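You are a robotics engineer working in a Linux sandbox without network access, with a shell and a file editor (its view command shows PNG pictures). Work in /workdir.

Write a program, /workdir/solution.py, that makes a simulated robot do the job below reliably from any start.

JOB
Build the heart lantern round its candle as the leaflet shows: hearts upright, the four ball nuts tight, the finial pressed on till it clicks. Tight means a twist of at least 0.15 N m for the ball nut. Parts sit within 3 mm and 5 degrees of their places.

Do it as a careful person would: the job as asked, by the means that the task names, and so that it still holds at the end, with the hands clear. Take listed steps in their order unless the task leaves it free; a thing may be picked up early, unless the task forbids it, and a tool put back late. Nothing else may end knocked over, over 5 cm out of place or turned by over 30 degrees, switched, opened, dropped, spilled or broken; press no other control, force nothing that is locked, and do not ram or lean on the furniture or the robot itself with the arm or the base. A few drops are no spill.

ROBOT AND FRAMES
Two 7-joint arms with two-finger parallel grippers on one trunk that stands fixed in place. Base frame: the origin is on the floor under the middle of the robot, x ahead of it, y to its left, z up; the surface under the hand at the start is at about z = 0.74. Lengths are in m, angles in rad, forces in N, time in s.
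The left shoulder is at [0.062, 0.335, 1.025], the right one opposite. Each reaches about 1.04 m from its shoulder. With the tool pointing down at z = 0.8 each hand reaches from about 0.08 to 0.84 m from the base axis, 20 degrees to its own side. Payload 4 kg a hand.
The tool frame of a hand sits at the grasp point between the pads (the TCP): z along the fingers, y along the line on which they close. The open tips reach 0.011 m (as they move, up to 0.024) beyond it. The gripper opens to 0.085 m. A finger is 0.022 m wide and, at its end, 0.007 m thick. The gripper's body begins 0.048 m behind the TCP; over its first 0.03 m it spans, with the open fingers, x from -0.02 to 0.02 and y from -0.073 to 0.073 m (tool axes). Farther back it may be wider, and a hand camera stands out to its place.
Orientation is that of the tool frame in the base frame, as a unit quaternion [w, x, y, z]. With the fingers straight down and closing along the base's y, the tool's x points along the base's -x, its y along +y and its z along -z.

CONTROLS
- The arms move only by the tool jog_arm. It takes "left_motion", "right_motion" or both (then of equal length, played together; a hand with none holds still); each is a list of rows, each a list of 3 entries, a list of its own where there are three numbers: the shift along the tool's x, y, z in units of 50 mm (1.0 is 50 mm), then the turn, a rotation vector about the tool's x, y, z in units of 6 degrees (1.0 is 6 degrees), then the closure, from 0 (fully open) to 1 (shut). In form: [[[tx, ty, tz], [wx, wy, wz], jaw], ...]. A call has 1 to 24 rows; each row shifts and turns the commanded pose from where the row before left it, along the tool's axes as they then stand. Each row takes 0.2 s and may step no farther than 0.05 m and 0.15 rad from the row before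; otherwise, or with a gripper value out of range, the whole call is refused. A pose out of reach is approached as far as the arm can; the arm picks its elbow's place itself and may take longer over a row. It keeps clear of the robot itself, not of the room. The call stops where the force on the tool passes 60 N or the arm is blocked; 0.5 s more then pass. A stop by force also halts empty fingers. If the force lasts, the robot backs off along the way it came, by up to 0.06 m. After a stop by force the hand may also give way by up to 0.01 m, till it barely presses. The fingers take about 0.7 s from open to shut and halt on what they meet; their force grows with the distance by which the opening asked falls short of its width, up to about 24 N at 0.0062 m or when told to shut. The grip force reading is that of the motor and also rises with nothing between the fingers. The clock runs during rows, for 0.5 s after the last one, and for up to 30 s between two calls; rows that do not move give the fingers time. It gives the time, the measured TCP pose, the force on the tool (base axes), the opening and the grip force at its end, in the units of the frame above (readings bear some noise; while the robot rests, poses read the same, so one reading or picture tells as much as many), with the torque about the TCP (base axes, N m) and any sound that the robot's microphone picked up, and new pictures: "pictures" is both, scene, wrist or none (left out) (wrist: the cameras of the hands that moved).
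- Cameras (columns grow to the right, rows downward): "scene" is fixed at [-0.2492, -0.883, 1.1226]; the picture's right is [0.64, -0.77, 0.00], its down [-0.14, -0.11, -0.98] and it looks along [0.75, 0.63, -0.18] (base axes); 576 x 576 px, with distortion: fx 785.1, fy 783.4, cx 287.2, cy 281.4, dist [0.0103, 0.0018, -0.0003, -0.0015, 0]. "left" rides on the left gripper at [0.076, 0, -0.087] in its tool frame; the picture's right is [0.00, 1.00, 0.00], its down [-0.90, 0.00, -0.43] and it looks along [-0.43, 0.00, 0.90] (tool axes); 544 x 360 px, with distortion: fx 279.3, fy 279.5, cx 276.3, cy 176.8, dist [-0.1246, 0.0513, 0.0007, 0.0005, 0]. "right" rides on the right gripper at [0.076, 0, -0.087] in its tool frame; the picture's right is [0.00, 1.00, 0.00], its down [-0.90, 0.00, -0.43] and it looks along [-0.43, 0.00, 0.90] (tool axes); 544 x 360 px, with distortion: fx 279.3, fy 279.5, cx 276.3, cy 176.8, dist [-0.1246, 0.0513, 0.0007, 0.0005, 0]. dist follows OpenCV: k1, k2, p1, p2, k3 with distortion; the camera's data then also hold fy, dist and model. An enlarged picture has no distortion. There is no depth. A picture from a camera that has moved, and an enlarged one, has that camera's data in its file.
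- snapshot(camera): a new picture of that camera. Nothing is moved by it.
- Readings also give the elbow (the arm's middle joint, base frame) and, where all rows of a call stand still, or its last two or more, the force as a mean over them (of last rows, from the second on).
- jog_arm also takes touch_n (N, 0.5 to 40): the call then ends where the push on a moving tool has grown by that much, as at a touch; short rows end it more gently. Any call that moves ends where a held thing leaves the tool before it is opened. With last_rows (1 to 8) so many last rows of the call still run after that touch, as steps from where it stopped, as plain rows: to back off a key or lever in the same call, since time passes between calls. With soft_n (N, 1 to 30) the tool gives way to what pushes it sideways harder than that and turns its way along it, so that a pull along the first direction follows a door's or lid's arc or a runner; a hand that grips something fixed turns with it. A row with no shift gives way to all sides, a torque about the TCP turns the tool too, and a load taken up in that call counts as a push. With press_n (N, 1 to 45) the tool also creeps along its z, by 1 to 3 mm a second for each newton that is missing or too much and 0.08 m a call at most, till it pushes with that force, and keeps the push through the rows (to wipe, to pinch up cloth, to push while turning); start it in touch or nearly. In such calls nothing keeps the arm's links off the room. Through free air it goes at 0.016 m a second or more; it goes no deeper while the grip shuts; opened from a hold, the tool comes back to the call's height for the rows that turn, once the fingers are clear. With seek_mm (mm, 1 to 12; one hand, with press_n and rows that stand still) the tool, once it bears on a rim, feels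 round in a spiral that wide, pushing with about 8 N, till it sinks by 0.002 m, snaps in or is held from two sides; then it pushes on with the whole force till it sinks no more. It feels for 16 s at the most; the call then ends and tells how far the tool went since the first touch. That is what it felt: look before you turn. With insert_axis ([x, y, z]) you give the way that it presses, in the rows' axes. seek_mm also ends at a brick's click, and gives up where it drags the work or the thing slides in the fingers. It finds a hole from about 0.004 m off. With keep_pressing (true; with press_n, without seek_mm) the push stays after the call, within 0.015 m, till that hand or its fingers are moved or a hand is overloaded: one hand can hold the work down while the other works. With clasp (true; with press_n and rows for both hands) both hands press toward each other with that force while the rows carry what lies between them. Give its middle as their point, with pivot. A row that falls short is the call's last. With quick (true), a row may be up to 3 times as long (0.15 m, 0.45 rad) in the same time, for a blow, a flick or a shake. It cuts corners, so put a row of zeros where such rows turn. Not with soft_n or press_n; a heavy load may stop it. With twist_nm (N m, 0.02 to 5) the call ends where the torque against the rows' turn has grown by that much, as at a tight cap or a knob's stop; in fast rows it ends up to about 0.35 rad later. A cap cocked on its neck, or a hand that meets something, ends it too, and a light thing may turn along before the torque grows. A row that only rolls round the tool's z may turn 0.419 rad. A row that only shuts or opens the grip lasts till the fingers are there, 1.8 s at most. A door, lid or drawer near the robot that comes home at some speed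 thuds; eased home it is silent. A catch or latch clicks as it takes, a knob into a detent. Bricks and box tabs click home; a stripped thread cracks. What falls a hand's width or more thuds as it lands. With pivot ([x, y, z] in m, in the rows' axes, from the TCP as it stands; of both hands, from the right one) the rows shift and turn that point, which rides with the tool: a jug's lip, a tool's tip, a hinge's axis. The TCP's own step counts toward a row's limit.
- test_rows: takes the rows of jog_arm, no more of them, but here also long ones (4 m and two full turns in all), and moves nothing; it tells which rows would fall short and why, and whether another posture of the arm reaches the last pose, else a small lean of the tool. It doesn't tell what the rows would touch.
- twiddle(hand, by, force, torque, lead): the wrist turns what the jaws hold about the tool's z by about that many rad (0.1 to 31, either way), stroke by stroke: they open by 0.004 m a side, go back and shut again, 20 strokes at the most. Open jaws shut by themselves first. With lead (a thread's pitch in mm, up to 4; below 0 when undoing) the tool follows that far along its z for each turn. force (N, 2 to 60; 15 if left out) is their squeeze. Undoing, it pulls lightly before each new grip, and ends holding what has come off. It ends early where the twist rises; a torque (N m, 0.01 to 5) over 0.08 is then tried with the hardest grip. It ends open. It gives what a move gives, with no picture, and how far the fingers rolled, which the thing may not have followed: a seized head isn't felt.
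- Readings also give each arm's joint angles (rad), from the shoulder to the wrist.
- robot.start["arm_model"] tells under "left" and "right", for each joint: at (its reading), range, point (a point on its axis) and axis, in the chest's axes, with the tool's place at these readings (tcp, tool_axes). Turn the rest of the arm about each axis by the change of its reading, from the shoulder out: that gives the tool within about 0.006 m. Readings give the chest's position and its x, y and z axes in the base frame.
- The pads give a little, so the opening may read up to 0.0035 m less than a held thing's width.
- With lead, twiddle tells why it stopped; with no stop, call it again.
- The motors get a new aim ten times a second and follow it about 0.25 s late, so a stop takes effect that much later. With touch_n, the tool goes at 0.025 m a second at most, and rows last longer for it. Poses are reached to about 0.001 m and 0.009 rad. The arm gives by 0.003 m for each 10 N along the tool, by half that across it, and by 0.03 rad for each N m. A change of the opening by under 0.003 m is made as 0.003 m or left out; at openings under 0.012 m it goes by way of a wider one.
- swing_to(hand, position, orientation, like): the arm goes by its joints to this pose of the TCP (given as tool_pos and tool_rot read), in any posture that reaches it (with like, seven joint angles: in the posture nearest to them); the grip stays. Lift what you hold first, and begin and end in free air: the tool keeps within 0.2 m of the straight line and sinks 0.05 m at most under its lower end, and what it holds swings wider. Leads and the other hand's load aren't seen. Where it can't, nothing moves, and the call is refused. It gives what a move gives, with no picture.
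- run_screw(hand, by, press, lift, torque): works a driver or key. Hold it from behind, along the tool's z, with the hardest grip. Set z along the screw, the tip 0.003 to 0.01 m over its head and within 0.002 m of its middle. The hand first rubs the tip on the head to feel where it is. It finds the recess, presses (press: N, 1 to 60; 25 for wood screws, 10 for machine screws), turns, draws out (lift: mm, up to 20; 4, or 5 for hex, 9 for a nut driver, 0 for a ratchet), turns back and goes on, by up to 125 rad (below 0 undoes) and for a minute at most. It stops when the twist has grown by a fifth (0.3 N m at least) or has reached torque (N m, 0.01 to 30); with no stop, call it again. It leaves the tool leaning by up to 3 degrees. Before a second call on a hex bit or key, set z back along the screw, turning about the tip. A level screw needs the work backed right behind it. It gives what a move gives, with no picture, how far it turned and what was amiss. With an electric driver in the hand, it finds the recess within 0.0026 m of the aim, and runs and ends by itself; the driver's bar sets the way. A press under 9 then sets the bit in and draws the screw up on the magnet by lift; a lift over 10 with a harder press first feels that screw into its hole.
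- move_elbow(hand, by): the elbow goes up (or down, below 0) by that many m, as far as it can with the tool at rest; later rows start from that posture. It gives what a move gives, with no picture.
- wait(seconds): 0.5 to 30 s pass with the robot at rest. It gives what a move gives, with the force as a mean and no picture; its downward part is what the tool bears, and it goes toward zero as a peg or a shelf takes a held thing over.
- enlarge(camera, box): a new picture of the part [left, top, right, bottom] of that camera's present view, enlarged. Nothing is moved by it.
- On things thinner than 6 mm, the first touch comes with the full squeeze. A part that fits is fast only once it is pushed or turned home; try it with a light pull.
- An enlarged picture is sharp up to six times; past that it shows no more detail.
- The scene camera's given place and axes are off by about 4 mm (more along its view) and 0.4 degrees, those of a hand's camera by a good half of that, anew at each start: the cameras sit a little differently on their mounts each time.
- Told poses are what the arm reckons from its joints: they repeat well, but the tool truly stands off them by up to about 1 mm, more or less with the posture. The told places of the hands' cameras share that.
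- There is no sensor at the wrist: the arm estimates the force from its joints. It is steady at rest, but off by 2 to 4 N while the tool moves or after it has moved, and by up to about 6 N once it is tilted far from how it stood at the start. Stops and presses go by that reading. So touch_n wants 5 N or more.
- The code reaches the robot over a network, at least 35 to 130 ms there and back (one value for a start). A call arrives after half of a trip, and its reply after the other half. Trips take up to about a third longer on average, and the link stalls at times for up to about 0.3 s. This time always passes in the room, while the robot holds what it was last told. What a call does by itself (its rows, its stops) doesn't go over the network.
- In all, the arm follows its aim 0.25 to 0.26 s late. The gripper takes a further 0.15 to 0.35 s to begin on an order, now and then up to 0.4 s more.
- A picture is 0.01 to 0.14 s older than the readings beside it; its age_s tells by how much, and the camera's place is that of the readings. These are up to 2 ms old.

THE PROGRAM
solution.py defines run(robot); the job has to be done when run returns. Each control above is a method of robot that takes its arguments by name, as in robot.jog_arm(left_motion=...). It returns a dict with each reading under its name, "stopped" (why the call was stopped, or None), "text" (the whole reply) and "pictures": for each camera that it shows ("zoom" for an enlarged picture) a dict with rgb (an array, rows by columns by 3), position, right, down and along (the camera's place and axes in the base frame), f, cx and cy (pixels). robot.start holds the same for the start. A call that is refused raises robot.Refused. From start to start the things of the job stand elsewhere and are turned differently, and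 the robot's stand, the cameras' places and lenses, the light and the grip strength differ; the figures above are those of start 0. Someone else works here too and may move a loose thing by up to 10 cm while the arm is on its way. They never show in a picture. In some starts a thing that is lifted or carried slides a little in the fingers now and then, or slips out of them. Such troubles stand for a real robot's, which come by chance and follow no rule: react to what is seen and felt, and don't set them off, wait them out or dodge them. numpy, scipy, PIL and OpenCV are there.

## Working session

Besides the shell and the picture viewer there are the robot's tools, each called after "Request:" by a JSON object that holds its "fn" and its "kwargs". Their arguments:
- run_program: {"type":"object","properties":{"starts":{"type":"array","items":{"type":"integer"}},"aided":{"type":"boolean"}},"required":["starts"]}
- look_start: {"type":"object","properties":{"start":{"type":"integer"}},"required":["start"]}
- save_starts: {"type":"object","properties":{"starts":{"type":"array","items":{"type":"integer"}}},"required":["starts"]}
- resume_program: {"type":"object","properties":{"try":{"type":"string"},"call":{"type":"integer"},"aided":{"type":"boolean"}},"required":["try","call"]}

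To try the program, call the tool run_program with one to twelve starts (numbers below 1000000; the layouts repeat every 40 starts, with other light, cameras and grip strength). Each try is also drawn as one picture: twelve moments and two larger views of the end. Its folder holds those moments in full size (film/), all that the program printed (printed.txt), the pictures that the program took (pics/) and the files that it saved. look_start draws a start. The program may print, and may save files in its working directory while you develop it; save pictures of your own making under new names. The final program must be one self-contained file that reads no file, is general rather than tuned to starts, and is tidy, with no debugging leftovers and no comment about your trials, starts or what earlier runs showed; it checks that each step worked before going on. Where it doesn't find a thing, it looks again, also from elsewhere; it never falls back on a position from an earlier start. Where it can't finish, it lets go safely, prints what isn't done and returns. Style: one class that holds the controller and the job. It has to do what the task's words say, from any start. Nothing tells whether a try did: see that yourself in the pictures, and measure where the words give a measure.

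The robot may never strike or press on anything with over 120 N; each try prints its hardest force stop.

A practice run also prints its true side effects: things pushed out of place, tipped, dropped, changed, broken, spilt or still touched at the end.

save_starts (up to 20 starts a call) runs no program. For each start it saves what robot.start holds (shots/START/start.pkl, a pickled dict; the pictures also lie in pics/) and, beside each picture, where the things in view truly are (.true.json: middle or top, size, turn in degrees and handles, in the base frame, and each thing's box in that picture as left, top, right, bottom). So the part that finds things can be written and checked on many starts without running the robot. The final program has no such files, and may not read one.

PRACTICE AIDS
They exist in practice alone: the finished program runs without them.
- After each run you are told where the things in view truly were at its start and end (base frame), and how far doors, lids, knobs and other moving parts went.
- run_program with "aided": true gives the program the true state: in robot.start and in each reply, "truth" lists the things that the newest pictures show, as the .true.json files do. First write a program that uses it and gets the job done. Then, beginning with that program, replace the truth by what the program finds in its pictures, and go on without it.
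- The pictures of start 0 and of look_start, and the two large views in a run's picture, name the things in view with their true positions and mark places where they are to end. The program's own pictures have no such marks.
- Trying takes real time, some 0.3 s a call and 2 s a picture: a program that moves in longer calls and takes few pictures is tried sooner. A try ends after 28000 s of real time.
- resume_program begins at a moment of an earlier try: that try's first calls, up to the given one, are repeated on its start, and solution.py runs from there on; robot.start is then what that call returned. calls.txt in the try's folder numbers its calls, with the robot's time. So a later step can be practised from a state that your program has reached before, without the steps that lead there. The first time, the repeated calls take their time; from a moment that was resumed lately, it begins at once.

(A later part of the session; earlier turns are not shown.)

```bash
cd /workdir && cat src/10_head.py src/20_kit.py
```

```text
"""Builds the heart lantern round its candle, step by step as the leaflet shows."""

from itertools import product
from types import SimpleNamespace

import cv2
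import numpy as np
from scipy.ndimage import map_coordinates
from scipy.optimize import least_squares
from scipy.spatial.transform import Rotation

MM = 0.001
DEG = np.pi / 180
UP = np.array([0.0, 0.0, 1.0])
TABLE = 0.74
HANDS = ("left", "right")
OTHER = {"left": "right", "right": "left"}
ALL_ROUND = np.arange(24) * np.pi / 12
QUARTERS = np.arange(4) * np.pi / 2


# ---------------------------------------------------------------- geometry

def turn(vector):
    return cv2.Rodrigues(np.array(vector, float))[0]


def turn_of(matrix):
    return Rotation.from_matrix(matrix[:3, :3]).as_rotvec()


def frame(place=(0, 0, 0), rotation=None, yaw=0.0):
    pose = np.eye(4)
    pose[:3, :3] = turn(yaw * UP) if rotation is None else rotation
    pose[:3, 3] = place
    return pose


def inverse(pose):
    return frame(-pose[:3, :3].T @ pose[:3, 3], pose[:3, :3].T)


def apply(pose, points):
    return np.asarray(points) @ pose[:3, :3].T + pose[:3, 3]


def raised(pose, height):
    return frame(height * UP) @ pose


def yaw_of(pose):
    return np.arctan2(pose[1, 0], pose[0, 0])


def tilt_of(pose):
    return np.arccos(np.clip(pose[2, 2], -1, 1))


def wrap(angle, period=2 * np.pi):
    return (angle + period / 2) % period - period / 2


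def apart(a, b):
    """Level distance between two poses."""
    return np.linalg.norm(a[:2, 3] - b[:2, 3])


def gap(a, b):
    """The distance and the angle between two poses."""
    return np.linalg.norm(a[:3, 3] - b[:3, 3]), np.linalg.norm(turn_of(inverse(a) @ b))


def blend(a, b, part):
    """The pose that lies part of the way from a to b."""
    change = inverse(a) @ b
    return a @ frame(part * change[:3, 3], turn(part * turn_of(change)))


def align(a, b):
    """The smallest rotation that turns direction a into direction b."""
    axis = np.cross(a, b)
    size = np.linalg.norm(axis)
    return turn(axis / max(size, 1e-12) * np.arctan2(size, np.dot(a, b)))


def downward(place, yaw=0.0, pitch=0.0):
    """A tool pose with the fingers down; a positive pitch lowers the camera's side."""
    return frame(place, turn(yaw * UP) @ turn([0, np.pi - pitch, 0]))


def disc(radius, z=0.0, x=0.0, y=0.0, count=48):
    angle = np.arange(count) * 2 * np.pi / count
    return np.column_stack([x + radius * np.cos(angle), y + radius * np.sin(angle),
                            np.full(count, z)]) * MM


def drum(radius, height):
    """A cylinder with chamfered rims."""
    return np.vstack([disc(radius - 1), disc(radius, 1), disc(radius, height - 1), disc(radius - 1, height)])


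def corners(xs, ys, zs):
    return np.array(list(product(xs, ys, zs)), float) * MM


def square(half, z=0.0, x=0.0, y=0.0):
    return corners((x - half, x + half), (y - half, y + half), (z,))


def ball(radius, count=500):
    z = (2 * np.arange(count) + 1) / count - 1
    angle, ring = np.arange(count) * np.pi * (3 - 5 ** 0.5), np.sqrt(1 - z * z)
    return np.column_stack([ring * np.cos(angle), ring * np.sin(angle), z]) * radius * MM


def block(xs, ys, zs, rounding=0.0):
    """A solid between these bounds (mm), its upright edges rounded: (middle, half size, rounding)."""
    low, high = np.sort([xs, ys, zs], axis=1).T * MM
    return (low + high) / 2, (high - low) / 2, rounding * MM


def pillar(half, zs, rounded=False):
    return block((-half, half), (-half, half), zs, half if rounded else 0.0)


def filling(solid, spacing=0.009):
    """Points all over a solid's surface."""
    middle, half, rounding = solid
    points = np.array(list(product(*[np.linspace(-h, h, int(2 * h / spacing) + 2) for h in half])))
    points = points[(abs(points) > half - 1e-9).any(1)]
    if rounding:
        points[:, :2] *= rounding / np.maximum(np.hypot(*points[:, :2].T), rounding)[:, None]
    return points + middle


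def distance(points, pose, solid):
    """Signed distance of points from a solid that stands at pose."""
    middle, half, rounding = solid
    out = abs(apply(inverse(pose), points) - middle) - half
    flat = out[..., :2] + rounding
    side = np.linalg.norm(np.maximum(flat, 0), axis=-1) + np.minimum(flat.max(-1), 0) - rounding
    return (np.hypot(np.maximum(side, 0), np.maximum(out[..., 2], 0))
            + np.minimum(np.maximum(side, out[..., 2]), 0))


def shadowed(eye, points, pose, solid, margin):
    """Which points a solid hides from the eye."""
    middle, half, _ = solid
    start = apply(inverse(pose), eye) - middle
    ray = apply(inverse(pose), points) - middle - start + 1e-12
    a, b = (-half - margin - start) / ray, (half + margin - start) / ray
    enter, leave = np.minimum(a, b).max(-1), np.maximum(a, b).min(-1)
    return (enter < leave) & (leave > 0) & (enter < 1 - 3 * margin / np.linalg.norm(ray, axis=-1))


def trace(clouds, flats, spacing):
    """Points and short tangents along the joint outline of convex clouds; flats are their images."""
    rings = [cv2.convexHull(np.float32(flat), returnPoints=False)[:, 0] for flat in flats]
    rings = [np.r_[ring, ring[0]] for ring in rings]
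    points, tangents = [], []
    for cloud, flat, ring in zip(clouds, flats, rings):
        run = np.r_[0, np.cumsum(np.linalg.norm(np.diff(flat[ring], axis=0), axis=1))]
        count = int(np.clip(run[-1] / spacing, 12, 600))
        along = (np.arange(count) + 0.5) / count * run[-1]
        here, ahead, behind = (
            np.column_stack([np.interp((along + offset) % run[-1], run, values)
                             for values in np.hstack([cloud, flat])[ring].T]) for offset in (0, 0.3, -0.3))
        free = np.ones(count, bool)
        for other, hull in zip(flats, rings):
            if other is not flat:
                side, way = np.diff(other[hull], axis=0), here[:, None, 3:] - other[hull[:-1]]
                free &= (side[:, 0] * way[..., 1] < side[:, 1] * way[..., 0]).any(1)
        points.append(here[free, :3])
        tangents.append((ahead - behind)[free, :3])
    return np.vstack(points), np.vstack(tangents)


# ---------------------------------------------------------------- the gripper

OPENING = 0.0853
CAMERA = frame([0.0757, 0, -0.0866], turn([0, -25.5 * DEG, 0]) @ turn(90 * DEG * UP))


def tip_reach(width):
    """How far the fingertips reach beyond the TCP at this opening."""
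    return np.sqrt(0.0575 ** 2 - (width / 2 - 0.0057) ** 2) - 0.033


def hand_solids(width):
    """The fingers, palm, cameras and wrist, in the tool frame."""
    pad, tip = width / 2 / MM, tip_reach(width) / MM
    knuckle = 64 + 10 * width / OPENING
    solids = [block((-21, 21), (-43, 43), (-103, -48)), pillar(39, (-220, -103), True),
              block((-56, -32), (-18, 18), (-121, -82)), block((30, 100), (-14, 14), (-125, -86)),
              block((30, 82), (-47, 47), (-173, -148)), pillar(47, (-350, -220), True)]
    for side in (-1, 1):
        for half, inner, outer, zs in ((11, pad, pad + 7.5, (tip - 38, tip)),
                                       (11, pad + 7, pad + 14, (tip - 38, tip - 6)),
                                       (20, max(pad - 4, 1), pad + 14, (tip - 68, tip - 38)),
                                       (14, pad, min(pad + 36, knuckle), (tip - 62, tip - 38)),
                                       (14, 35, knuckle, (-98, tip - 62))):
            solids.append(block((-half, half), (side * inner, side * outer), zs))
    return solids



def pinch(height, width, yaw, pitch):
    """The tool pose, from a round thing's middle, that takes it there with the fingertips clear of the ground."""
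    room, slope = height - 1.5 * MM, abs(np.sin(pitch))
    inset = min(0.011, 0.4 * room / max(slope, 0.01))
    depth = min((room - inset * slope) / np.cos(pitch), 0.0055)
    return downward([0, 0, 0], yaw, pitch) @ frame([np.sign(pitch) * (inset - 0.011), 0, depth - tip_reach(width)])

# ---------------------------------------------------------------- the kit (mm)
# A part's origin is the middle of its foot; a nut's is the middle of its ball, and the
# finial's lies between its lobes. A post's grooves face its +x and +y, a panel's front its -y.

CORNERS = [(-55, -55), (55, -55), (55, 55), (-55, 55)]
PANEL = [block((-50.5, 50.5), (-2, 2), (0, 128))]
SOLIDS = {
    "leaflet": [block((-3, 40), (-215, 215), (0, 303))],
    "post rack": [block((-140, 140), (-115, 115), (0, 15))],
    "panel rack": [block((-150, 150), (-125, 125), (0, 30))],
    "base": [pillar(72, (0, 18))],
    "cup": [pillar(27, (0, 29), True)],
    "candle": [pillar(20, (0, 70), True), pillar(5, (70, 89), True)],
    "post": [pillar(5, (0, 12)), pillar(9, (12, 141)), pillar(3, (141, 156), True)],
    "red panel": PANEL,
    "pink panel": PANEL,
    "roof": [pillar(72, (0, 8)), pillar(34, (8, 14)), pillar(20, (14, 34))],
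    "nut": [pillar(12, (-9, 12), True)],
    "finial": [block((-18, 18), (-6, 6), (-20, 8)), pillar(8, (-30, -20), True),
               pillar(3, (-39, -30), True)],
}

# Outlines to be found in pictures: (clouds of points whose convex hulls make up the shape, colour,
# +1 where the inside has more of that colour, -1 where it has less, 0 where either may be).
LOBES = [(ball(1) * [9.5, 6, 15.2]) @ turn([0, side * 38 * DEG, 0]).T + np.array([side * 5.6, 0, -5.7]) * MM
         for side in (-1, 1)]
LEAN = turn([0, 31 * DEG, 0])
COLLAR = np.vstack([disc(8, -30), disc(8, -27), disc(4, -24)])
POST_TOP = [corners(xs, ys, (141,)) for xs, ys in (((-9, 9), (-9, -2.6)), ((-9, -2.6), (-8.9, 9)),
                                                   ((-3, 4), (-3, 4)), ((2.6, 9), (2.6, 9)))]
PANEL_OUTLINE = [([corners((-50.5, 50.5), (-2, 2), (128,))], "any", 0),
                 ([corners((-50.5, 50.5), (-2, 2), (6, 128))], "any", 0)]
PANEL_ENDS = {side: [([corners((side * 50.5,), (-2, 2), (6, 128))], "any", 0)]
              + [([corners((side * 50.5,), (-1.2, 1.2), (z,))], "any", 0) for z in (6, 128)] for side in (-1, 1)}
OUTLINES = {
    "table": [([corners((0, 40), (-300, 300), (0,))], "white", 1)],
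    "leaflet": [([corners((0, 60), (-210, 210), (0,)) @ LEAN], "white", 1)],
    "post rack": [([corners((-140, 140), (-115, 115), (15,))], "warm", 1)],
    "panel rack": [([corners((-150, 150), (-125, 125), (30,))], "warm", 1)],
    "base": [([square(72, 18)], "white", 1), ([disc(27.6, 18)], "white", -1)]
    + [([square(5.3, 18, x, y)], "white", -1) for x, y in CORNERS],
    "roof": [([square(72, 8)], "white", 1)] + [([disc(3.6, 8, x, y)], "white", -1) for x, y in CORNERS],
    "cup": [([disc(26, 29)], "any", 0), ([disc(22, 29)], "any", 0), ([drum(27, 29)], "any", 0)],
    "candle": [([disc(20, 69)], "white", 1), ([drum(20, 70)], "any", 0)],
    "post": [(POST_TOP, "any", 0), ([corners((-9, 9), (-9, 9), (12, 141))], "any", 0)],
    "red panel": PANEL_OUTLINE,
    "pink panel": PANEL_OUTLINE,
    "stud": [([np.vstack([disc(3), disc(3, 5.5), disc(2, 7)])], "warm", 1)],
    "socket": [([disc(3.2, 34)], "white", -1), ([square(19.5, 34)], "any", 0)],
    "nut": [([ball(11.7)], "red", 1)],
    "finial": [(LOBES + [COLLAR, np.vstack([disc(4, -24), disc(4, -14)])], "red", 1)],
}

# How things rest on a level surface, the yaws (degrees) to try, and the least match that counts.
STANCES = {"leaflet": frame(rotation=LEAN), "nut": frame([0, 0, 0.009]), "finial": frame([0, 0, 0.006], turn([93 * DEG, 0, 0]))}
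YAWS = {"leaflet": range(-24, 25, 2), "post rack": range(-30, 31, 2), "panel rack": range(-30, 31, 2),
        "base": range(-45, 45, 3), "roof": range(-45, 45, 3), "finial": range(0, 360, 10)}
MATCH = {"table": 0.15, "leaflet": 0.2, "post rack": 0.45, "panel rack": 0.45, "cup": 0.4, "post": 0.3,
         "red panel": 0.3, "pink panel": 0.3}
RACKED = ("post", "red panel", "pink panel")
PLAY = {"cup": (3, 3, 0, 0, 0, 0), "candle": (3, 3, 0, 0, 0, 0), "nut": (3, 3, 0, 0, 0, 0),
        "finial": (3, 3, 0, 0, 0, 6), "post": (3, 3, 0, 0, 0, 2), "red panel": (2, 2, 0, 0, 0, 1),
        "pink panel": (2, 2, 0, 0, 0, 1)}
GRIPS = {"base": (0.066, 0.0467), "cup": (0.072, 0.054), "candle": (0.058, 0.04), "post": (0.034, 0.018),
         "red panel": (0.022, 0.004), "pink panel": (0.022, 0.004), "roof": (0.058, 0.039), "nut": (0.04, 0.024),
         "finial": (0.052, 0.0352)}
LIFTS = {"post": 0.016, "red panel": 0.03, "pink panel": 0.03}
COLOURS = {"white": [(0, 0.3, 0.7)], "warm": [(1, 0, -1)], "red": [(1, -1.6, 0.6)], "any": np.eye(3)}


def tipped(tilt):
    """The pose of a nut that lies on its side, its hole toward +x."""
    return frame([0, 0, 0.0113], turn([0, -tilt, 0]))


class Trouble(Exception):
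    """A step didn't work out."""
```

```bash
cd /workdir && cat src/30_motion.py src/40_vision.py
```

```text
class LanternBuilder:
    """The controller and the job."""

    def __init__(self, robot):
        self.robot = robot
        self.reading = dict(robot.start)
        self.bias = {hand: np.zeros(3) for hand in HANDS}
        self.aim = {hand: self.tool(hand) for hand in HANDS}
        self.jaw = {hand: 0.0 for hand in HANDS}
        self.mount = {hand: np.eye(4) for hand in HANDS}
        self.held = {hand: None for hand in HANDS}
        self.things = []
        self.fixtures = []
        self.wall = np.inf
        chest = frame(self.reading["chest position"], np.array(self.reading["chest axes"]).T)
        model = self.reading["arm_model"]
        self.shoulder = {hand: apply(chest, model[hand]["point"][1]) for hand in HANDS}
        chain = np.array(model["left"]["point"][1::2] + [model["left"]["tcp"]])
        self.links = np.linalg.norm(np.diff(chain, axis=0), axis=1)

    # ------------------------------------------------------------ readings

    def call(self, control, **arguments):
        reply = getattr(self.robot, control)(**arguments)
        self.reading.update(reply)
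        return reply

    def tool(self, hand):
        w, x, y, z = self.reading[hand + "_tool_rot"]
        return frame(self.reading[hand + "_tool_pos"] + self.bias[hand], Rotation.from_quat([x, y, z, w]).as_matrix())

    def width(self, hand):
        return self.reading[hand + "_grip_width"]

    def force(self, hand):
        return np.array(self.reading[hand + "_contact_force"])

    # ------------------------------------------------------------ reach and room

    def stretch(self, hand, pose):
        """From the shoulder to the wrist."""
        return apply(pose, -self.links[2] * UP) - self.shoulder[hand]

    def posture(self, hand, pose):
        """The joint angles that reach a pose with the elbow up."""
        upper, fore = self.links[:2]
        way = self.stretch(hand, pose)
        span = np.clip(np.linalg.norm(way), upper - fore + MM, upper + fore - MM)
        heading = np.arctan2(way[1], way[0])
        bend = np.arccos((span ** 2 - upper ** 2 - fore ** 2) / (2 * upper * fore))
        lift = (np.arctan2(np.hypot(*way[:2]), way[2])
                - np.arccos((upper ** 2 + span ** 2 - fore ** 2) / (2 * upper * span)))
        wrist = (turn(heading * UP) @ turn([0, lift + bend, 0])).T @ pose[:3, :3]
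        side = 1 if hand == "left" else -1
        return np.array([-side * heading, lift, 0, bend, side * np.arctan2(wrist[1, 2], wrist[0, 2]),
                         tilt_of(wrist), side * np.arctan2(-wrist[2, 1], wrist[2, 0])])

    def slack(self, hand, pose):
        """How much farther the wrist could reach."""
        return self.links[:2].sum() - 0.011 - np.linalg.norm(self.stretch(hand, pose))

    def reaches(self, hand, pose):
        if self.slack(hand, pose) < 0:
            return False
        joints = abs(self.posture(hand, pose))
        return joints[3] < 2.3 and joints[4] < 2.0 and 0.3 < joints[5] < 1.9 and joints[6] < 2.65

    def strain(self, hand, pose):
        """How awkward a pose is for the wrist: rolled far, nearly straight or bent far."""
        bend, roll = abs(self.posture(hand, pose)[5:])
        return 0.02 * roll + 0.5 * (max(roll - 2.3, 0) + max(0.55 - bend, 0) + max(bend - 1.7, 0))

    def leaned(self, hand, pose):
        """The pose with the wrist leant toward the shoulder as far as the reach demands."""
        for _ in range(40):
            if self.slack(hand, pose) >= 0:
                break
            axis = np.cross(pose[:3, 2], pose[:3, 3] - self.shoulder[hand])
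            pose = frame(pose[:3, 3], turn(axis / np.linalg.norm(axis) * DEG) @ pose[:3, :3])
        return pose

    def obstacles(self, without=()):
        """(pose, solid) of all that stands about."""
        skipped = [*without, *self.held.values()]
        return self.fixtures + [(thing.pose, solid) for thing in self.things
                                if not any(thing is other for other in skipped)
                                for solid in SOLIDS[thing.kind]]

    def body(self, width, thing=None):
        """Points on the hand and on what it holds, in the tool frame."""
        points = [filling(solid) for solid in hand_solids(width)]
        if thing:
            points += [apply(thing.grip, filling(solid)) for solid in SOLIDS[thing.kind]]
        return np.vstack(points)

    def clearance(self, poses, body, without=(), enough=0.03):
        """The least distance between a body at these poses and the things about."""
        points = np.vstack([apply(pose, body) for pose in poses])
        least = enough
        for pose, solid in self.obstacles(without):
            middle, size = apply(pose, solid[0]), abs(pose[:3, :3]) @ solid[1] + enough
            near = points[points[:, 2] < middle[2] + size[2]]
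            near = near[(abs(near - middle) < size).all(1)]
            if len(near):
                least = min(least, distance(near, pose, solid).min())
        return least

    # ------------------------------------------------------------ moving

    def between(self, hand, start, goal, step):
        """Poses from start to goal; the wrist rolls the way that its joint allows."""
        def split(pose):
            lean = align(-UP, pose[:3, 2])
            return np.r_[pose[:3, 3], turn_of(lean), yaw_of(lean.T @ pose[:3, :3])]

        first, change = split(start), split(goal) - split(start)
        short = wrap(change[6])
        for roll in (short, short - np.copysign(2 * np.pi, short)):
            change[6] = roll
            count = int(max(np.linalg.norm(change[:3]) / step,
                            (np.linalg.norm(change[3:6]) + abs(roll)) / min(0.13, 6 * step))) + 1
            path = [frame(p[:3], turn(p[3:6]) @ turn(p[6] * UP) @ np.diag([1, -1, -1]))
                    for p in first + np.outer(np.arange(1, count + 1) / count, change)]
            wrist = [self.reading[hand + "_joint angles"][6]]
            wrist += [self.posture(hand, pose)[6] for pose in path]
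            if abs(short) < 0.1 or abs(np.unwrap(wrist)[-1]) < np.pi:
                break
        return path

    def follow(self, hand, path, rest=0, **options):
        """Runs through the poses; gives the last reply."""
        rows, first = [], self.aim[hand]
        last = first
        for pose in list(path) + [path[-1]] * rest:
            change = inverse(last) @ pose
            shift, spin = change[:3, 3], turn_of(change)
            parts = int(max(np.linalg.norm(shift) / 0.0495, np.linalg.norm(spin) / 0.148)) + 1
            rows += [[(turn(-spin * k / parts) @ shift / parts / 0.05).tolist(),
                      (spin / parts / (6 * DEG)).tolist(), self.jaw[hand]] for k in range(parts)]
            last = pose
        for row in range(0, len(rows), 24):
            reply = self.call("jog_arm", **{hand + "_motion": rows[row:row + 24]}, **options)
            if reply["stopped"]:
                break
        if reply["stopped"]:
            way = last[:3, 3] - first[:3, 3]
            last = blend(first, last, (self.tool(hand) - first)[:3, 3] @ way / max(way @ way, 1e-9))
        shift, spin = gap(last, self.tool(hand))
        self.aim[hand] = self.tool(hand) if shift > 0.008 or spin > 3 * DEG or "press_n" in options else last
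        return reply

    def move(self, hand, goal, step=0.03, rest=0, **options):
        return self.follow(hand, self.between(hand, self.aim[hand], goal, step), rest, **options)

    def route(self, hand, start, goal, body):
        """Poses from over the start to over the goal, off the wall and at the lowest height that clears everything."""
        for height in np.arange(max(start[2, 3], goal[2, 3]), 1.2, 0.02):
            over = [raised(pose, height - pose[2, 3]) for pose in (start, goal)]
            across = [self.leaned(hand, pose) for pose in over[:1] + self.between(hand, *over, 0.04)]
            across = [frame([0, min(0, self.wall - 0.02 - apply(pose, body)[:, 1].max()), 0]) @ pose for pose in across]
            low = apart(start, goal) > 0.04 and min(apply(pose, body)[:, 2].min() for pose in across) < TABLE + 0.115
            if not low and self.clearance(across, body) > 0.016:
                return over, across[1:]
        raise Trouble(f"there is no free way for the {hand} hand")

    def travel(self, hand, goal):
        """Up, across and down to the goal."""
        start, thing = self.aim[hand], self.held[hand]
        over, across = self.route(hand, start, goal, self.body(self.width(hand), thing))
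        legs = [self.between(hand, start, over[0], 0.035), across, over[1:] + self.between(hand, over[1], goal, 0.03)]
        for leg in legs:
            leg = [self.leaned(hand, pose) for pose in leg]
            if abs(leg[-1] - self.aim[hand]).max() < 1e-6:
                continue
            if self.follow(hand, leg, rest=1)["stopped"]:
                raise Trouble(f"the {hand} hand was stopped on its way")
            aside = np.cross(self.stretch(hand, leg[-1]), UP)
            if abs((self.reading[hand + "_elbow"] - self.shoulder[hand]) @ aside) > 0.07 * np.linalg.norm(aside):
                self.call("move_elbow", hand=hand, by=0.2)
        shift, spin = gap(self.leaned(hand, goal), self.tool(hand))
        if shift > 0.008 or spin > 3 * DEG:
            raise Trouble(f"the {hand} hand didn't get to its place")

    def set_jaw(self, hand, width):
        """Opens or shuts the fingers; gives the opening that they come to."""
        self.jaw[hand] = float(np.clip(1 - width / OPENING, 0, 1))
        self.follow(hand, [self.aim[hand]])
        return self.width(hand)

    def use(self, hand):
        """Takes the other hand out of the way."""
        self.park(OTHER[hand])

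    def park(self, hand):
        self.travel(hand, downward([0.45, 1.15 * self.shoulder[hand][1], 1.08], np.pi))


    # ------------------------------------------------------------ pictures

    def view_of(self, hand, picture):
        axes = np.column_stack([picture["right"], picture["down"], picture["along"]])
        told = frame(picture["position"], Rotation.from_matrix(axes).as_matrix())
        return SimpleNamespace(
            hand=hand, rgb=np.asarray(picture["rgb"], np.float32), told=told, eye=told @ self.mount[hand],
            tool=told @ inverse(CAMERA), width=self.width(hand), layers={},
            focus=np.array([picture["f"], picture.get("fy", picture["f"])]),
            middle=np.array([picture["cx"], picture["cy"]]), bend=np.array(picture.get("dist", [0] * 5)))

    def heed(self, view):
        """A picture tells the tool's place more finely than the readings; the aim is drawn toward it."""
        hand = view.hand
        self.bias[hand] = view.tool[:3, 3] - self.reading[hand + "_tool_pos"]
        shift, spin = gap(self.aim[hand], view.tool)
        self.aim[hand] = blend(self.aim[hand], view.tool, 1 if shift > 1.5 * MM or spin > DEG else 0.3)
        return view

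    def look(self, hand):
        return self.heed(self.view_of(hand, self.call("snapshot", camera=hand)["pictures"][hand]))

    def look_at(self, hand, points, margin=0.006):
        """A picture of the hand's camera, enlarged round the points."""
        whole = self.view_of(hand, self.robot.start["pictures"][hand])
        eye = self.tool(hand) @ CAMERA @ self.mount[hand]
        size = np.array(whole.rgb.shape[1::-1])
        around = np.vstack([points + margin * way for way in (*np.eye(3), *-np.eye(3))])
        pixels = np.clip(self.project(whole, around, eye), 0, size)
        half = np.clip((np.ptp(pixels, axis=0) / size).max(), 1 / 6, 1) * size / 2
        middle = np.clip((pixels.min(0) + pixels.max(0)) / 2, half, size - half)
        box = [int(round(value)) for value in (*(middle - half), *(middle + half))]
        return self.heed(self.view_of(hand, self.call("enlarge", camera=hand, box=box)["pictures"]["zoom"]))

    @staticmethod
    def project(view, points, eye=None, bent=True):
        local = apply(inverse(view.eye if eye is None else eye), points)
        x, y = np.moveaxis(np.clip(local[..., :2] / np.maximum(local[..., 2:], MM), -3, 3), -1, 0)
        k1, k2, p1, p2, k3 = view.bend * bent
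        r2 = x * x + y * y
        gain = 1 + r2 * (k1 + r2 * (k2 + r2 * k3))
        return np.stack([x * gain + 2 * p1 * x * y + p2 * (r2 + 2 * x * x),
                         y * gain + 2 * p2 * x * y + p1 * (r2 + 2 * y * y)], -1) * view.focus + view.middle

    @staticmethod
    def layers(view, colour):
        if colour not in view.layers:
            view.layers[colour] = [cv2.GaussianBlur(view.rgb @ np.float32(mix), (0, 0), 0.9)
                                   for mix in COLOURS[colour]]
        return view.layers[colour]

    def visible(self, view, points, covers=()):
        """Which points are in the picture, behind neither the fingers nor the given solids."""
        pixels, size = self.project(view, points), np.array(view.rgb.shape[1::-1])
        seen = ((pixels > 3) & (pixels < size - 4)).all(-1)
        for solid in hand_solids(view.width)[6:] + hand_solids(view.width)[:1]:
            seen[seen] = ~shadowed(view.eye[:3, 3], points[seen], view.tool, solid, 1.5 * MM)
        for pose, solid in covers:
            seen[seen] = ~shadowed(view.eye[:3, 3], points[seen], pose, solid, 0.7 * MM)
        return seen

    # ------------------------------------------------------------ fitting outlines to pictures

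    def edges(self, view, outlines, pose, reach, covers):
        """Looks across the outlines for edges: rows of point, normal, pixel found, scale, strength."""
        rows = [np.zeros((0, 9))]
        for clouds, colour, sense in outlines:
            clouds = [apply(pose, cloud) for cloud in clouds]
            flats = [self.project(view, cloud, bent=False) for cloud in clouds]
            points, tangents = trace(clouds, flats, 5)
            seen = self.visible(view, points, covers)
            if not seen.any():
                continue
            points, pixels = points[seen], self.project(view, points[seen])
            along = self.project(view, points + tangents[seen]) - pixels
            along /= np.maximum(np.linalg.norm(along, axis=1), 1e-9)[:, None]
            normals = along[:, ::-1] * [1, -1]
            scale = apply(inverse(view.eye), points)[:, 2] / view.focus[0]
            span = np.ceil(max(reach / np.median(scale), 2.5))
            steps = np.arange(-span - 1.5, span + 1.6, 0.5)
            across = pixels[:, None] + steps[:, None] * normals[:, None]
            profile = np.array([
                sum(map_coordinates(layer, (across + k * along[:, None]).T[::-1], order=1, mode="nearest").T
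                    for k in (-1.5, 0, 1.5)) / 3 for layer in self.layers(view, colour)])
            slope, steps = profile[..., :-4] - profile[..., 4:], steps[2:-2]
            slope = (slope * sense if sense else abs(slope)).max(0)
            peaks = (slope[:, 1:-1] >= slope[:, :-2]) & (slope[:, 1:-1] > slope[:, 2:])
            liking = peaks * np.sqrt(np.maximum(slope[:, 1:-1], 0)) * np.exp(-(steps[1:-1] / span) ** 2)
            best, row = liking.argmax(1) + 1, np.arange(len(points))
            low, top, high = (slope[row, best + k] for k in (-1, 0, 1))
            offset = steps[best] + 0.25 * np.clip((low - high) / np.minimum(low - 2 * top + high, -1e-6), -1, 1)
            rows.append(np.column_stack([apply(inverse(pose), points), normals, pixels + offset[:, None] * normals,
                                         scale, top * (liking.max(1) > 0)]))
        return np.vstack(rows)

    def fit(self, views, outlines, pose, play, pivot=None, reach=0.004, covers=(), calibrate=False):
        """Fits outlines to pictures. play is how far (mm, degrees) the pose may be off along and about
        the pivot's axes. Gives the pose and the share of the outline in view that was found."""
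        pivot = frame(pose[:3, 3]) if pivot is None else pivot
        play = np.r_[play, [2.5, 2.5, 2.5, 0.3, 0.3, 0.3] if calibrate else [0] * 6] * np.repeat([MM, DEG] * 2, 3)
        free, relative = play > 0, inverse(pivot) @ pose

        def unpack(values):
            change = np.zeros(12)
            change[free] = values * play[free]
            return pivot @ frame(change[:3], turn(change[3:6])) @ relative, frame(change[6:9], turn(change[9:]))

        def misses(values, found):
            trial, mount = unpack(values)
            return np.concatenate([
                ((self.project(view, apply(trial, rows[:, :3]), view.told @ mount if calibrate else None)
                  - rows[:, 5:7]) * rows[:, 3:5]).sum(1) * rows[:, 7] for view, rows in zip(views, found)])

        def cost(values, found, slop):
            miss = misses(values, found) / slop
            return np.r_[np.sign(miss) * np.sqrt(np.log1p(miss ** 2) * 40 * len(views) / len(miss)), values]

        values = np.zeros(free.sum())
        for span in np.geomspace(reach, 0.8 * MM, 5):
            rows = [self.edges(view, outlines, pose, span, covers) for view in views]
            found = [part[part[:, 8] > 5] for part in rows]
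            if sum(map(len, found)) < 8:
                return pose, 0.0
            values = least_squares(cost, values, args=(found, span / 3), max_nfev=12).x
            pose, mount = unpack(values)
            if calibrate:
                self.mount[views[0].hand] = mount
                for view in views:
                    view.eye = view.told @ mount
        tolerance = np.maximum(0.5 * MM, 0.8 * np.concatenate([part[:, 7] for part in found]))
        return pose, np.sum(abs(misses(values, found)) < tolerance) / sum(map(len, rows))

    def search(self, views, outlines, stance, yaws, low, high, covers=(), cell=0.002):
        """Tries outlines, posed as in stance and turned by each yaw, all over a level area.
        Gives the places, how well each matches, and the best yaw for each."""
        outlines = [([apply(stance, cloud) for cloud in clouds], *rest) for clouds, *rest in outlines
                    if rest[0] == outlines[0][1]]
        traces = [trace(clouds, [cloud[:, :2] / cell for cloud in clouds], 1) for clouds, _, _ in outlines]
        size = int(max(np.hypot(*points[:, :2].T).max() for points, _ in traces) / cell) + 2
        xs, ys = (np.arange(a - size * cell, b + size * cell, cell) for a, b in zip(low, high))
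        grid = np.stack(np.meshgrid(xs, ys, [traces[0][0][:, 2].mean()], indexing="ij"), -1)[:, :, 0]
        _, colour, sense = outlines[0]
        field, weight = 0, 0
        for view in views:
            pixels = np.float32(self.project(view, grid))
            seen = cv2.resize(np.float32(self.visible(view, grid[::3, ::3], covers)), grid.shape[1::-1])
            flats = [cv2.GaussianBlur(cv2.remap(layer, pixels, None, cv2.INTER_LINEAR,
                                                borderMode=cv2.BORDER_REPLICATE), (0, 0), 0.9)
                     for layer in self.layers(view, colour)]
            slopes = np.array([np.gradient(flat, axis=0) + 1j * np.gradient(flat, axis=1) for flat in flats])
            slope = np.take_along_axis(slopes, abs(slopes).argmax(0)[None], 0)[0]
            field = field + seen * abs(slope) / (abs(slope) + 4) * np.exp(1j * np.angle(slope) * (1 if sense else 2))
            weight = weight + seen
        field = field / np.maximum(weight, 1)
        scores = []
        for yaw in yaws:
            kernel = np.zeros((2 * size + 1,) * 2, complex)
            for (points, tangents), (_, _, sense) in zip(traces, outlines):
                place = (points[:, 0] + 1j * points[:, 1]) * np.exp(1j * yaw) / cell + size * (1 + 1j)
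                inward = np.exp(1j * (np.arctan2(tangents[:, 1], tangents[:, 0]) + yaw + np.pi / 2))
                np.add.at(kernel, (np.rint(place.real).astype(int), np.rint(place.imag).astype(int)),
                          inward * sense if sense else inward ** 2)
            kernel /= sum(len(points) for points, _ in traces)
            scores.append(sum(cv2.matchTemplate(np.float32(part(field)), np.float32(part(kernel)), cv2.TM_CCORR)
                              for part in (np.real, np.imag)))
        return grid[size:-size, size:-size, :2], np.max(scores, 0), np.array(yaws)[np.argmax(scores, 0)]
```

```bash
cd /workdir && cat src/50_find.py src/60_handle.py
```

```text
    # ------------------------------------------------------------ finding things

    def all(self, *kinds):
        return [thing for thing in self.things if thing.kind in kinds]

    def one(self, kind):
        return self.all(kind)[0]

    def add(self, kind, seat, on=None):
        """Lists a thing; its seat is its pose on what it stands on, or in the room."""
        pose = on.pose @ seat if on else seat
        self.things.append(SimpleNamespace(kind=kind, pose=pose, seat=seat, on=on, grip=None, built=False))

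    def put(self, thing, pose):
        """Notes where a thing is, and with it all that stands on it."""
        thing.pose = pose
        for other in self.things:
            if other.on is thing:
                other.pose = pose @ other.seat

    def surface(self, places):
        """The height of the rack or table under these places."""
        height = np.full(np.shape(places)[:-1], TABLE)
        for rack in self.all("post rack", "panel rack"):
            half = SOLIDS[rack.kind][0][1]
            local = (np.asarray(places)[..., :2] - rack.pose[:2, 3]) @ rack.pose[:2, :2]
            height[(abs(local) < half[:2]).all(-1)] = TABLE + 2 * half[2]
        return height

    def find(self, kind, views, low, high, count=1, without=()):
        """The poses of up to so many things of a kind that rest in an area."""
        stance, yaws = STANCES.get(kind, frame()), np.array(YAWS.get(kind, [0])) * DEG
        others, rows = self.obstacles(without), []
        area = np.stack(np.meshgrid(*np.linspace(low, high, 60).T), -1)
        for level in np.unique(self.surface(area)):
            part = area[self.surface(area) == level]
            places, scores, best = self.search(views, OUTLINES[kind], raised(stance, level), yaws,
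                                               part.min(0) - 0.015, part.max(0) + 0.015, others)
            good = (scores > MATCH.get(kind, 0.5)) & (self.surface(places) == level)
            rows.append(np.column_stack([places[good], np.full(good.sum(), level), best[good], scores[good]]))
        rows, poses = np.vstack(rows), []
        while len(poses) < count:
            for pose, solid in others:
                rows = rows[distance(rows[:, :3] + 0.008 * UP, pose, solid) > 0.003]
            if not len(rows):
                break
            best = rows[rows[:, 4].argmax()]
            poses.append(frame(best[:3], yaw=best[3]) @ stance)
            others = [(poses[-1], solid) for solid in SOLIDS.get(kind, [])]
        return poses

    def overlook(self, hand, x, y):
        """A whole picture from high up, with the camera straight down."""
        self.travel(hand, downward([x, y, 1.11], np.pi, -25.5 * DEG))
        return self.look(hand)

    def sweep(self, attempt):
        """Pictures of the whole table, from other places with each attempt."""
        x, shift = ((0.56, 0), (0.48, -0.07), (0.62, -0.04))[attempt]
        views = []
        for hand, ys in (("right", (-0.36, -0.14)), ("left", (0.44, 0.25, 0.06))):
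            self.use(hand)
            views += [self.overlook(hand, x, y + shift) for y in ys]
        return views

    def survey(self):
        """Finds the table's edge, the racks, the leaflet and all parts, and sets up the cameras."""
        views = []
        for attempt in range(3):
            views += self.sweep(attempt)
            missing = self.take_stock(views)
            if not missing:
                break
        else:
            raise Trouble(f"the {missing} wasn't found")
        for hand in HANDS:
            self.calibrate(hand)
        for view in views:
            view.eye = view.told @ self.mount[view.hand]
        for rack in self.all("post rack", "panel rack"):
            self.put(rack, self.fit(views, OUTLINES[rack.kind], rack.pose, (5, 5, 0, 0, 0, 2), reach=0.007,
                                    covers=self.obstacles([rack]))[0])

    def take_stock(self, views):
        """Lists the things in these pictures; gives the first kind that is missing."""
        self.things, self.fixtures = [], []
        edge = self.find("table", views, (0.2, -0.02), (0.55, 0.02))
        if not edge:
            return "table"
        self.front = edge[0][0, 3]
        for kind, low, high in (("panel rack", (self.front + 0.12, -0.6), (0.8, -0.15)),
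                                ("post rack", (self.front + 0.12, 0.05), (0.8, 0.55)),
                                ("leaflet", (0.66, -0.35), (0.95, 0.35))):
            poses = self.find(kind, views, low, high)
            if not poses:
                return kind
            self.add(kind, poses[0])
        for y in (-0.087, -0.029, 0.029, 0.087):
            self.add("post", frame([0.1, y, 0.003], yaw=np.pi / 2), self.one("post rack"))
        for x, y, colour in ((0.0675, -0.064, "red"), (0.0675, 0.064, "pink"),
                             (0.1225, 0.064, "red"), (0.1225, -0.064, "pink")):
            self.add(colour + " panel", frame([x, y, 0.003], yaw=-np.pi / 2), self.one("panel rack"))
        for kind, count in (("roof", 1), ("base", 1), ("cup", 1), ("candle", 1), ("finial", 1), ("nut", 4)):
            poses = self.find(kind, views, (self.front, -0.55), (0.9, 0.65), count)
            if len(poses) < count:
                return kind
            for pose in poses:
                self.add(kind, pose)
        self.wall = max(0.54, max(thing.pose[1, 3] for thing in self.things) + 0.06)
        self.fixtures = [(frame([self.front, 0, TABLE]), block((0, 900), (-900, 900), (-50, 0))),
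                         (frame([0, self.wall, TABLE]), block((0, 1200), (0, 200), (0, 900)))]
        return None

    def calibrate(self, hand):
        """Finds how the camera sits on the hand, from views of the base from several sides."""
        base = self.one("base")
        self.use(hand)
        for _ in range(3):
            views = []
            for yaw, pitch, shift in ((180, -25, (0.07, 0.03)), (100, 0, (0.02, 0.04)), (180, 0, (0.03, -0.04)),
                                      (260, 0, (0.02, -0.04))):
                pose = downward(base.pose[:3, 3] + 0.2 * UP, yaw * DEG, pitch * DEG) @ frame([-shift[0], shift[1], 0])
                while self.slack(hand, pose) < 0:
                    pose[:2, 3] -= 0.02 * self.stretch(hand, pose)[:2]
                self.travel(hand, pose)
                views.append(self.look_at(hand, apply(base.pose, square(80, 18))))
            pose, share = self.fit(views, OUTLINES["base"], base.pose, (5, 5, 0, 0, 0, 3), reach=0.007,
                                   covers=self.obstacles([base]), calibrate=True)
            if share > 0.78:
                base.pose = pose
                return
            self.mount[hand] = np.eye(4)
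            self.recover(hand, base)
        raise Trouble(f"the {hand} camera couldn't be set up")

    def spot(self, hand, thing):
        """Looks closely at a thing where it is thought to be; tells whether it is there."""
        outlines, first = OUTLINES[thing.kind], np.vstack(OUTLINES[thing.kind][0][0])
        play, radius = PLAY.get(thing.kind, (3, 3, 0, 0, 0, 3)), 0.005 if thing.kind in RACKED else 0.014
        view = self.look_at(hand, apply(thing.pose, first), radius + 0.003)
        covers, place = self.obstacles([thing]), thing.pose[:2, 3]
        stance = frame([*-place, 0]) @ thing.pose
        yaws = np.arange(-6, 7) * play[5] * DEG / 2 if play[5] else [0]
        cell = np.clip(np.ptp(first, axis=0).max() / 44, 0.4 * MM, 1.2 * MM)
        places, scores, best = self.search([view], outlines[:1], stance, yaws, place - radius, place + radius,
                                           covers, cell)
        peak = np.unravel_index(scores.argmax(), scores.shape)
        pose = frame([*places[peak], 0], yaw=best[peak]) @ stance
        pose, share = self.fit([view], outlines, pose, play, reach=2.5 * cell, covers=covers)
        if share < 0.45 or scores[peak] < 0.25:
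            return False
        thing.pose = pose
        return True

    def recover(self, hand, thing):
        """Looks for a loose thing that isn't where it was: first round about, then all over the table."""
        place = thing.pose[:2, 3]
        for attempt in range(4):
            if attempt == 0:
                views = [self.overlook(hand, np.clip(place[0] - 0.07, 0.45, 0.6), np.clip(place[1] + y, -0.4, 0.44))
                         for y in (-0.05, 0.05)]
                poses = self.find(thing.kind, views, place - 0.14, place + 0.14, without=[thing])
            else:
                poses = self.find(thing.kind, self.sweep(attempt - 1), (self.front, -0.55), (0.9, 0.65),
                                  without=[thing])
                self.use(hand)
            if poses:
                thing.pose = poses[0]
                return
        raise Trouble(f"the {thing.kind} wasn't found again")

    def sight(self, hand):
        """Measures where the lantern stands now, from its base or, once that is on, from its roof."""
        base, roof, thing = self.one("base"), self.one("roof"), self.held[hand]
        part = roof if roof.built else base
        view = self.look_at(hand, apply(part.pose, square(80, 18)))
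        covers = self.obstacles([part])
        if thing:
            covers += [(view.tool @ thing.grip, solid) for solid in SOLIDS[thing.kind]]
        pose, share = self.fit([view], OUTLINES[part.kind], part.pose, (4, 4, 0, 0, 0, 3), reach=0.005, covers=covers)
        if share < 0.5:
            raise Trouble("the lantern isn't where it was")
        self.put(base, pose @ inverse(part.pose) @ base.pose)

    # ------------------------------------------------------------ taking and putting

    def holds(self, thing):
        """The tool poses, in the thing's frame, with which it may be taken."""
        level = frame(rotation=thing.pose[:3, :3].T)
        if thing.kind == "base":
            return [frame(yaw=side) @ downward([0, 0.0486, 0.028], yaw) for side in QUARTERS for yaw in (0, np.pi)]
        if thing.kind.endswith("panel"):
            return [downward([0, 0, 0.115], yaw) @ frame(rotation=turn([lean * DEG, 0, 0]))
                    for yaw in (0, np.pi) for lean in range(-6, 7)]
        if thing.kind == "nut":
            height = 0.009 if tilt_of(thing.pose) < 10 * DEG else 0.011
            return [level @ pinch(height, 0.024, yaw, lean * DEG) for yaw in ALL_ROUND for lean in range(0, -31, -6)]
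        if thing.kind == "finial":
            return [level @ pinch(0.006, 0.035, yaw_of(thing.pose) + yaw, lean * DEG)
                    for yaw in (np.pi / 2, -np.pi / 2) for lean in range(30, -31, -6)]
        height, yaws, leans = {"cup": (0.037, ALL_ROUND, (0, -6, -12)), "candle": (0.066, ALL_ROUND, (0, -6, -12, -18)),
                               "post": (0.14, QUARTERS, (0, -3, -6, -9)), "roof": (0.038, QUARTERS, (0,))}[thing.kind]
        return [downward([0, 0, height], yaw, lean * DEG) for yaw in yaws for lean in leans]

    def plan(self, hand, thing, goals, holds=None):
        """The best way to take a thing so that it can be put at one of the goals: (merit, hold, goal)."""
        body, best = self.body(GRIPS[thing.kind][0]), (-np.inf, None, None)

        def cramp(pose):
            room = self.clearance([raised(pose, height) for height in (0.008, 0.03, 0.06)], body, [thing], 0.008)
            return 60 * (0.008 - room) + 5 * (room < 0.001)

        for hold in holds or self.holds(thing):
            pose = thing.pose @ hold
            if not all(self.reaches(hand, raised(pose, height)) for height in (0, LIFTS.get(thing.kind, 0.012))):
                continue
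            merit = -self.strain(hand, pose) - 2 * (np.pi - tilt_of(pose))
            if merit < best[0]:
                continue
            merit -= cramp(pose)
            for strain, k in sorted((self.strain(hand, goal @ hold), k) for k, goal in enumerate(goals)
                                    if self.reaches(hand, raised(goal @ hold, 0.02))):
                if merit - strain > best[0] and (total := merit - strain - cramp(goals[k] @ hold)) > best[0]:
                    best = (total, hold, goals[k])
        return best

    def settle(self, hand, pose):
        if gap(self.aim[hand], pose)[0] < 0.006 and gap(self.aim[hand], pose)[1] < 5 * DEG:
            self.move(hand, pose, rest=1)
        else:
            self.travel(hand, pose)

    def feel(self, hand, goal, force=8.0):
        """Moves straight toward the goal till something is touched; gives the distance left."""
        self.move(hand, goal, step=0.005, touch_n=force)
        return np.linalg.norm(self.tool(hand)[:3, 3] - goal[:3, 3])

    def grasp(self, hand, thing, goals, holds=None):
        """Finds the thing, comes down on it and shuts the fingers; gives the goal that suits the grip."""
        opening, width = GRIPS[thing.kind]
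        for _ in range(6):
            merit, hold, goal = self.plan(hand, thing, goals, holds)
            if merit < -5:
                raise Trouble(f"there is no room or reach to take the {thing.kind}")
            self.jaw[hand] = 1 - opening / OPENING
            top = max(apply(thing.pose, filling(solid))[:, 2].max() for solid in SOLIDS[thing.kind])
            over, before = top - (thing.pose @ hold)[2, 3], thing.pose
            self.settle(hand, raised(thing.pose @ hold, max(over + 0.035, 0.06)))
            if not self.spot(hand, thing):
                if thing.on is None:
                    self.recover(hand, thing)
                continue
            if apart(before, thing.pose) > 0.008:
                continue
            pose = thing.pose @ hold
            self.move(hand, self.leaned(hand, raised(pose, max(over + 0.028, 0.025))), step=0.02)
            if self.feel(hand, pose) < 0.003 and abs(self.set_jaw(hand, 0) - width + 0.0015) < 0.003:
                thing.grip, self.held[hand] = inverse(self.tool(hand)) @ thing.pose, thing
                return goal
            self.release(hand, opening)
        raise Trouble(f"the {thing.kind} couldn't be taken")

    def release(self, hand, opening=None):
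        """Opens the fingers and lifts the hand off."""
        self.set_jaw(hand, opening or GRIPS[self.held[hand].kind][0])
        self.held[hand] = None
        self.follow(hand, [self.leaned(hand, raised(self.aim[hand], height)) for height in np.linspace(0.01, 0.05, 4)])

    def take(self, hand, thing, goals, holds=None):
        """Grasps a thing and draws it straight up from where it stands; gives the goal that suits the grip."""
        self.use(hand)
        goal = self.grasp(hand, thing, goals, holds)
        self.move(hand, raised(self.aim[hand], LIFTS.get(thing.kind, 0.012)), step=0.006)
        return goal

    def carry(self, hand, pose):
        """Brings the held thing to a pose."""
        self.settle(hand, pose @ inverse(self.held[hand].grip))

    def inspect(self, hand):
        """Finds how the held thing lies in the fingers; gives its pose."""
        thing = self.held[hand]
        outlines = PANEL_ENDS[np.sign(thing.grip[0, 0])] if thing.kind.endswith("panel") else OUTLINES[thing.kind]
        cloud = np.vstack([cloud for clouds, _, _ in outlines for cloud in clouds])
        view = self.look_at(hand, apply(self.tool(hand) @ thing.grip, cloud))
        play = (3, 0.7, 1, 0, 0, 0) if thing.kind == "nut" else (3, 0.7, 2, 0.7, 2, 0.7)
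        pose, share = self.fit([view], outlines, view.tool @ thing.grip, play, view.tool, 0.003)
        if share < 0.4:
            raise Trouble(f"the {thing.kind} isn't seen in the fingers")
        thing.grip = inverse(view.tool) @ pose
        return pose

    def set_down(self, hand, goal):
        """Stands the held thing on a surface."""
        thing = self.held[hand]
        self.carry(hand, raised(goal, 0.015))
        self.inspect(hand)
        self.move(hand, raised(goal, 0.008) @ inverse(thing.grip))
        self.feel(hand, raised(goal, -0.006) @ inverse(thing.grip), 5)
        thing.pose = goal
        self.release(hand)

    def line_up(self, hand, goal, height):
        """Turns the held thing, so high over the goal, as the goal asks; gives the aim that brings it there."""
        thing = self.held[hand]
        for _ in range(3):
            pose = self.inspect(hand)
            if gap(pose, goal)[1] < 0.7 * DEG:
                break
            self.move(hand, raised(goal, height) @ inverse(thing.grip), step=0.005, rest=1)
        lever = pose[:3, 3] - (pose @ inverse(thing.grip))[:3, 3]
        return frame(goal[:3, 3] - lever, self.aim[hand][:3, :3])

    def insert(self, hand, seat, depth, force):
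        """Pushes the held thing into its seat (a pose in the base's frame), which is so deep."""
        thing, base = self.held[hand], self.one("base")
        for _ in range(4):
            self.carry(hand, raised(base.pose @ seat, depth + 0.012))
            self.sight(hand)
            home = self.line_up(hand, base.pose @ seat, depth + 0.012)
            self.move(hand, raised(home, depth + 0.004), step=0.005)
            self.feel(hand, raised(home, -0.006), force)
            if self.tool(hand)[2, 3] < home[2, 3] + 0.002:
                self.build_in(thing, seat)
                return
            self.move(hand, raised(home, depth + 0.012), step=0.006)
        raise Trouble(f"the {thing.kind} didn't go into its seat")

    def build_in(self, thing, seat):
        thing.on, thing.seat, thing.built = self.one("base"), seat, True
        thing.pose = thing.on.pose @ seat
```

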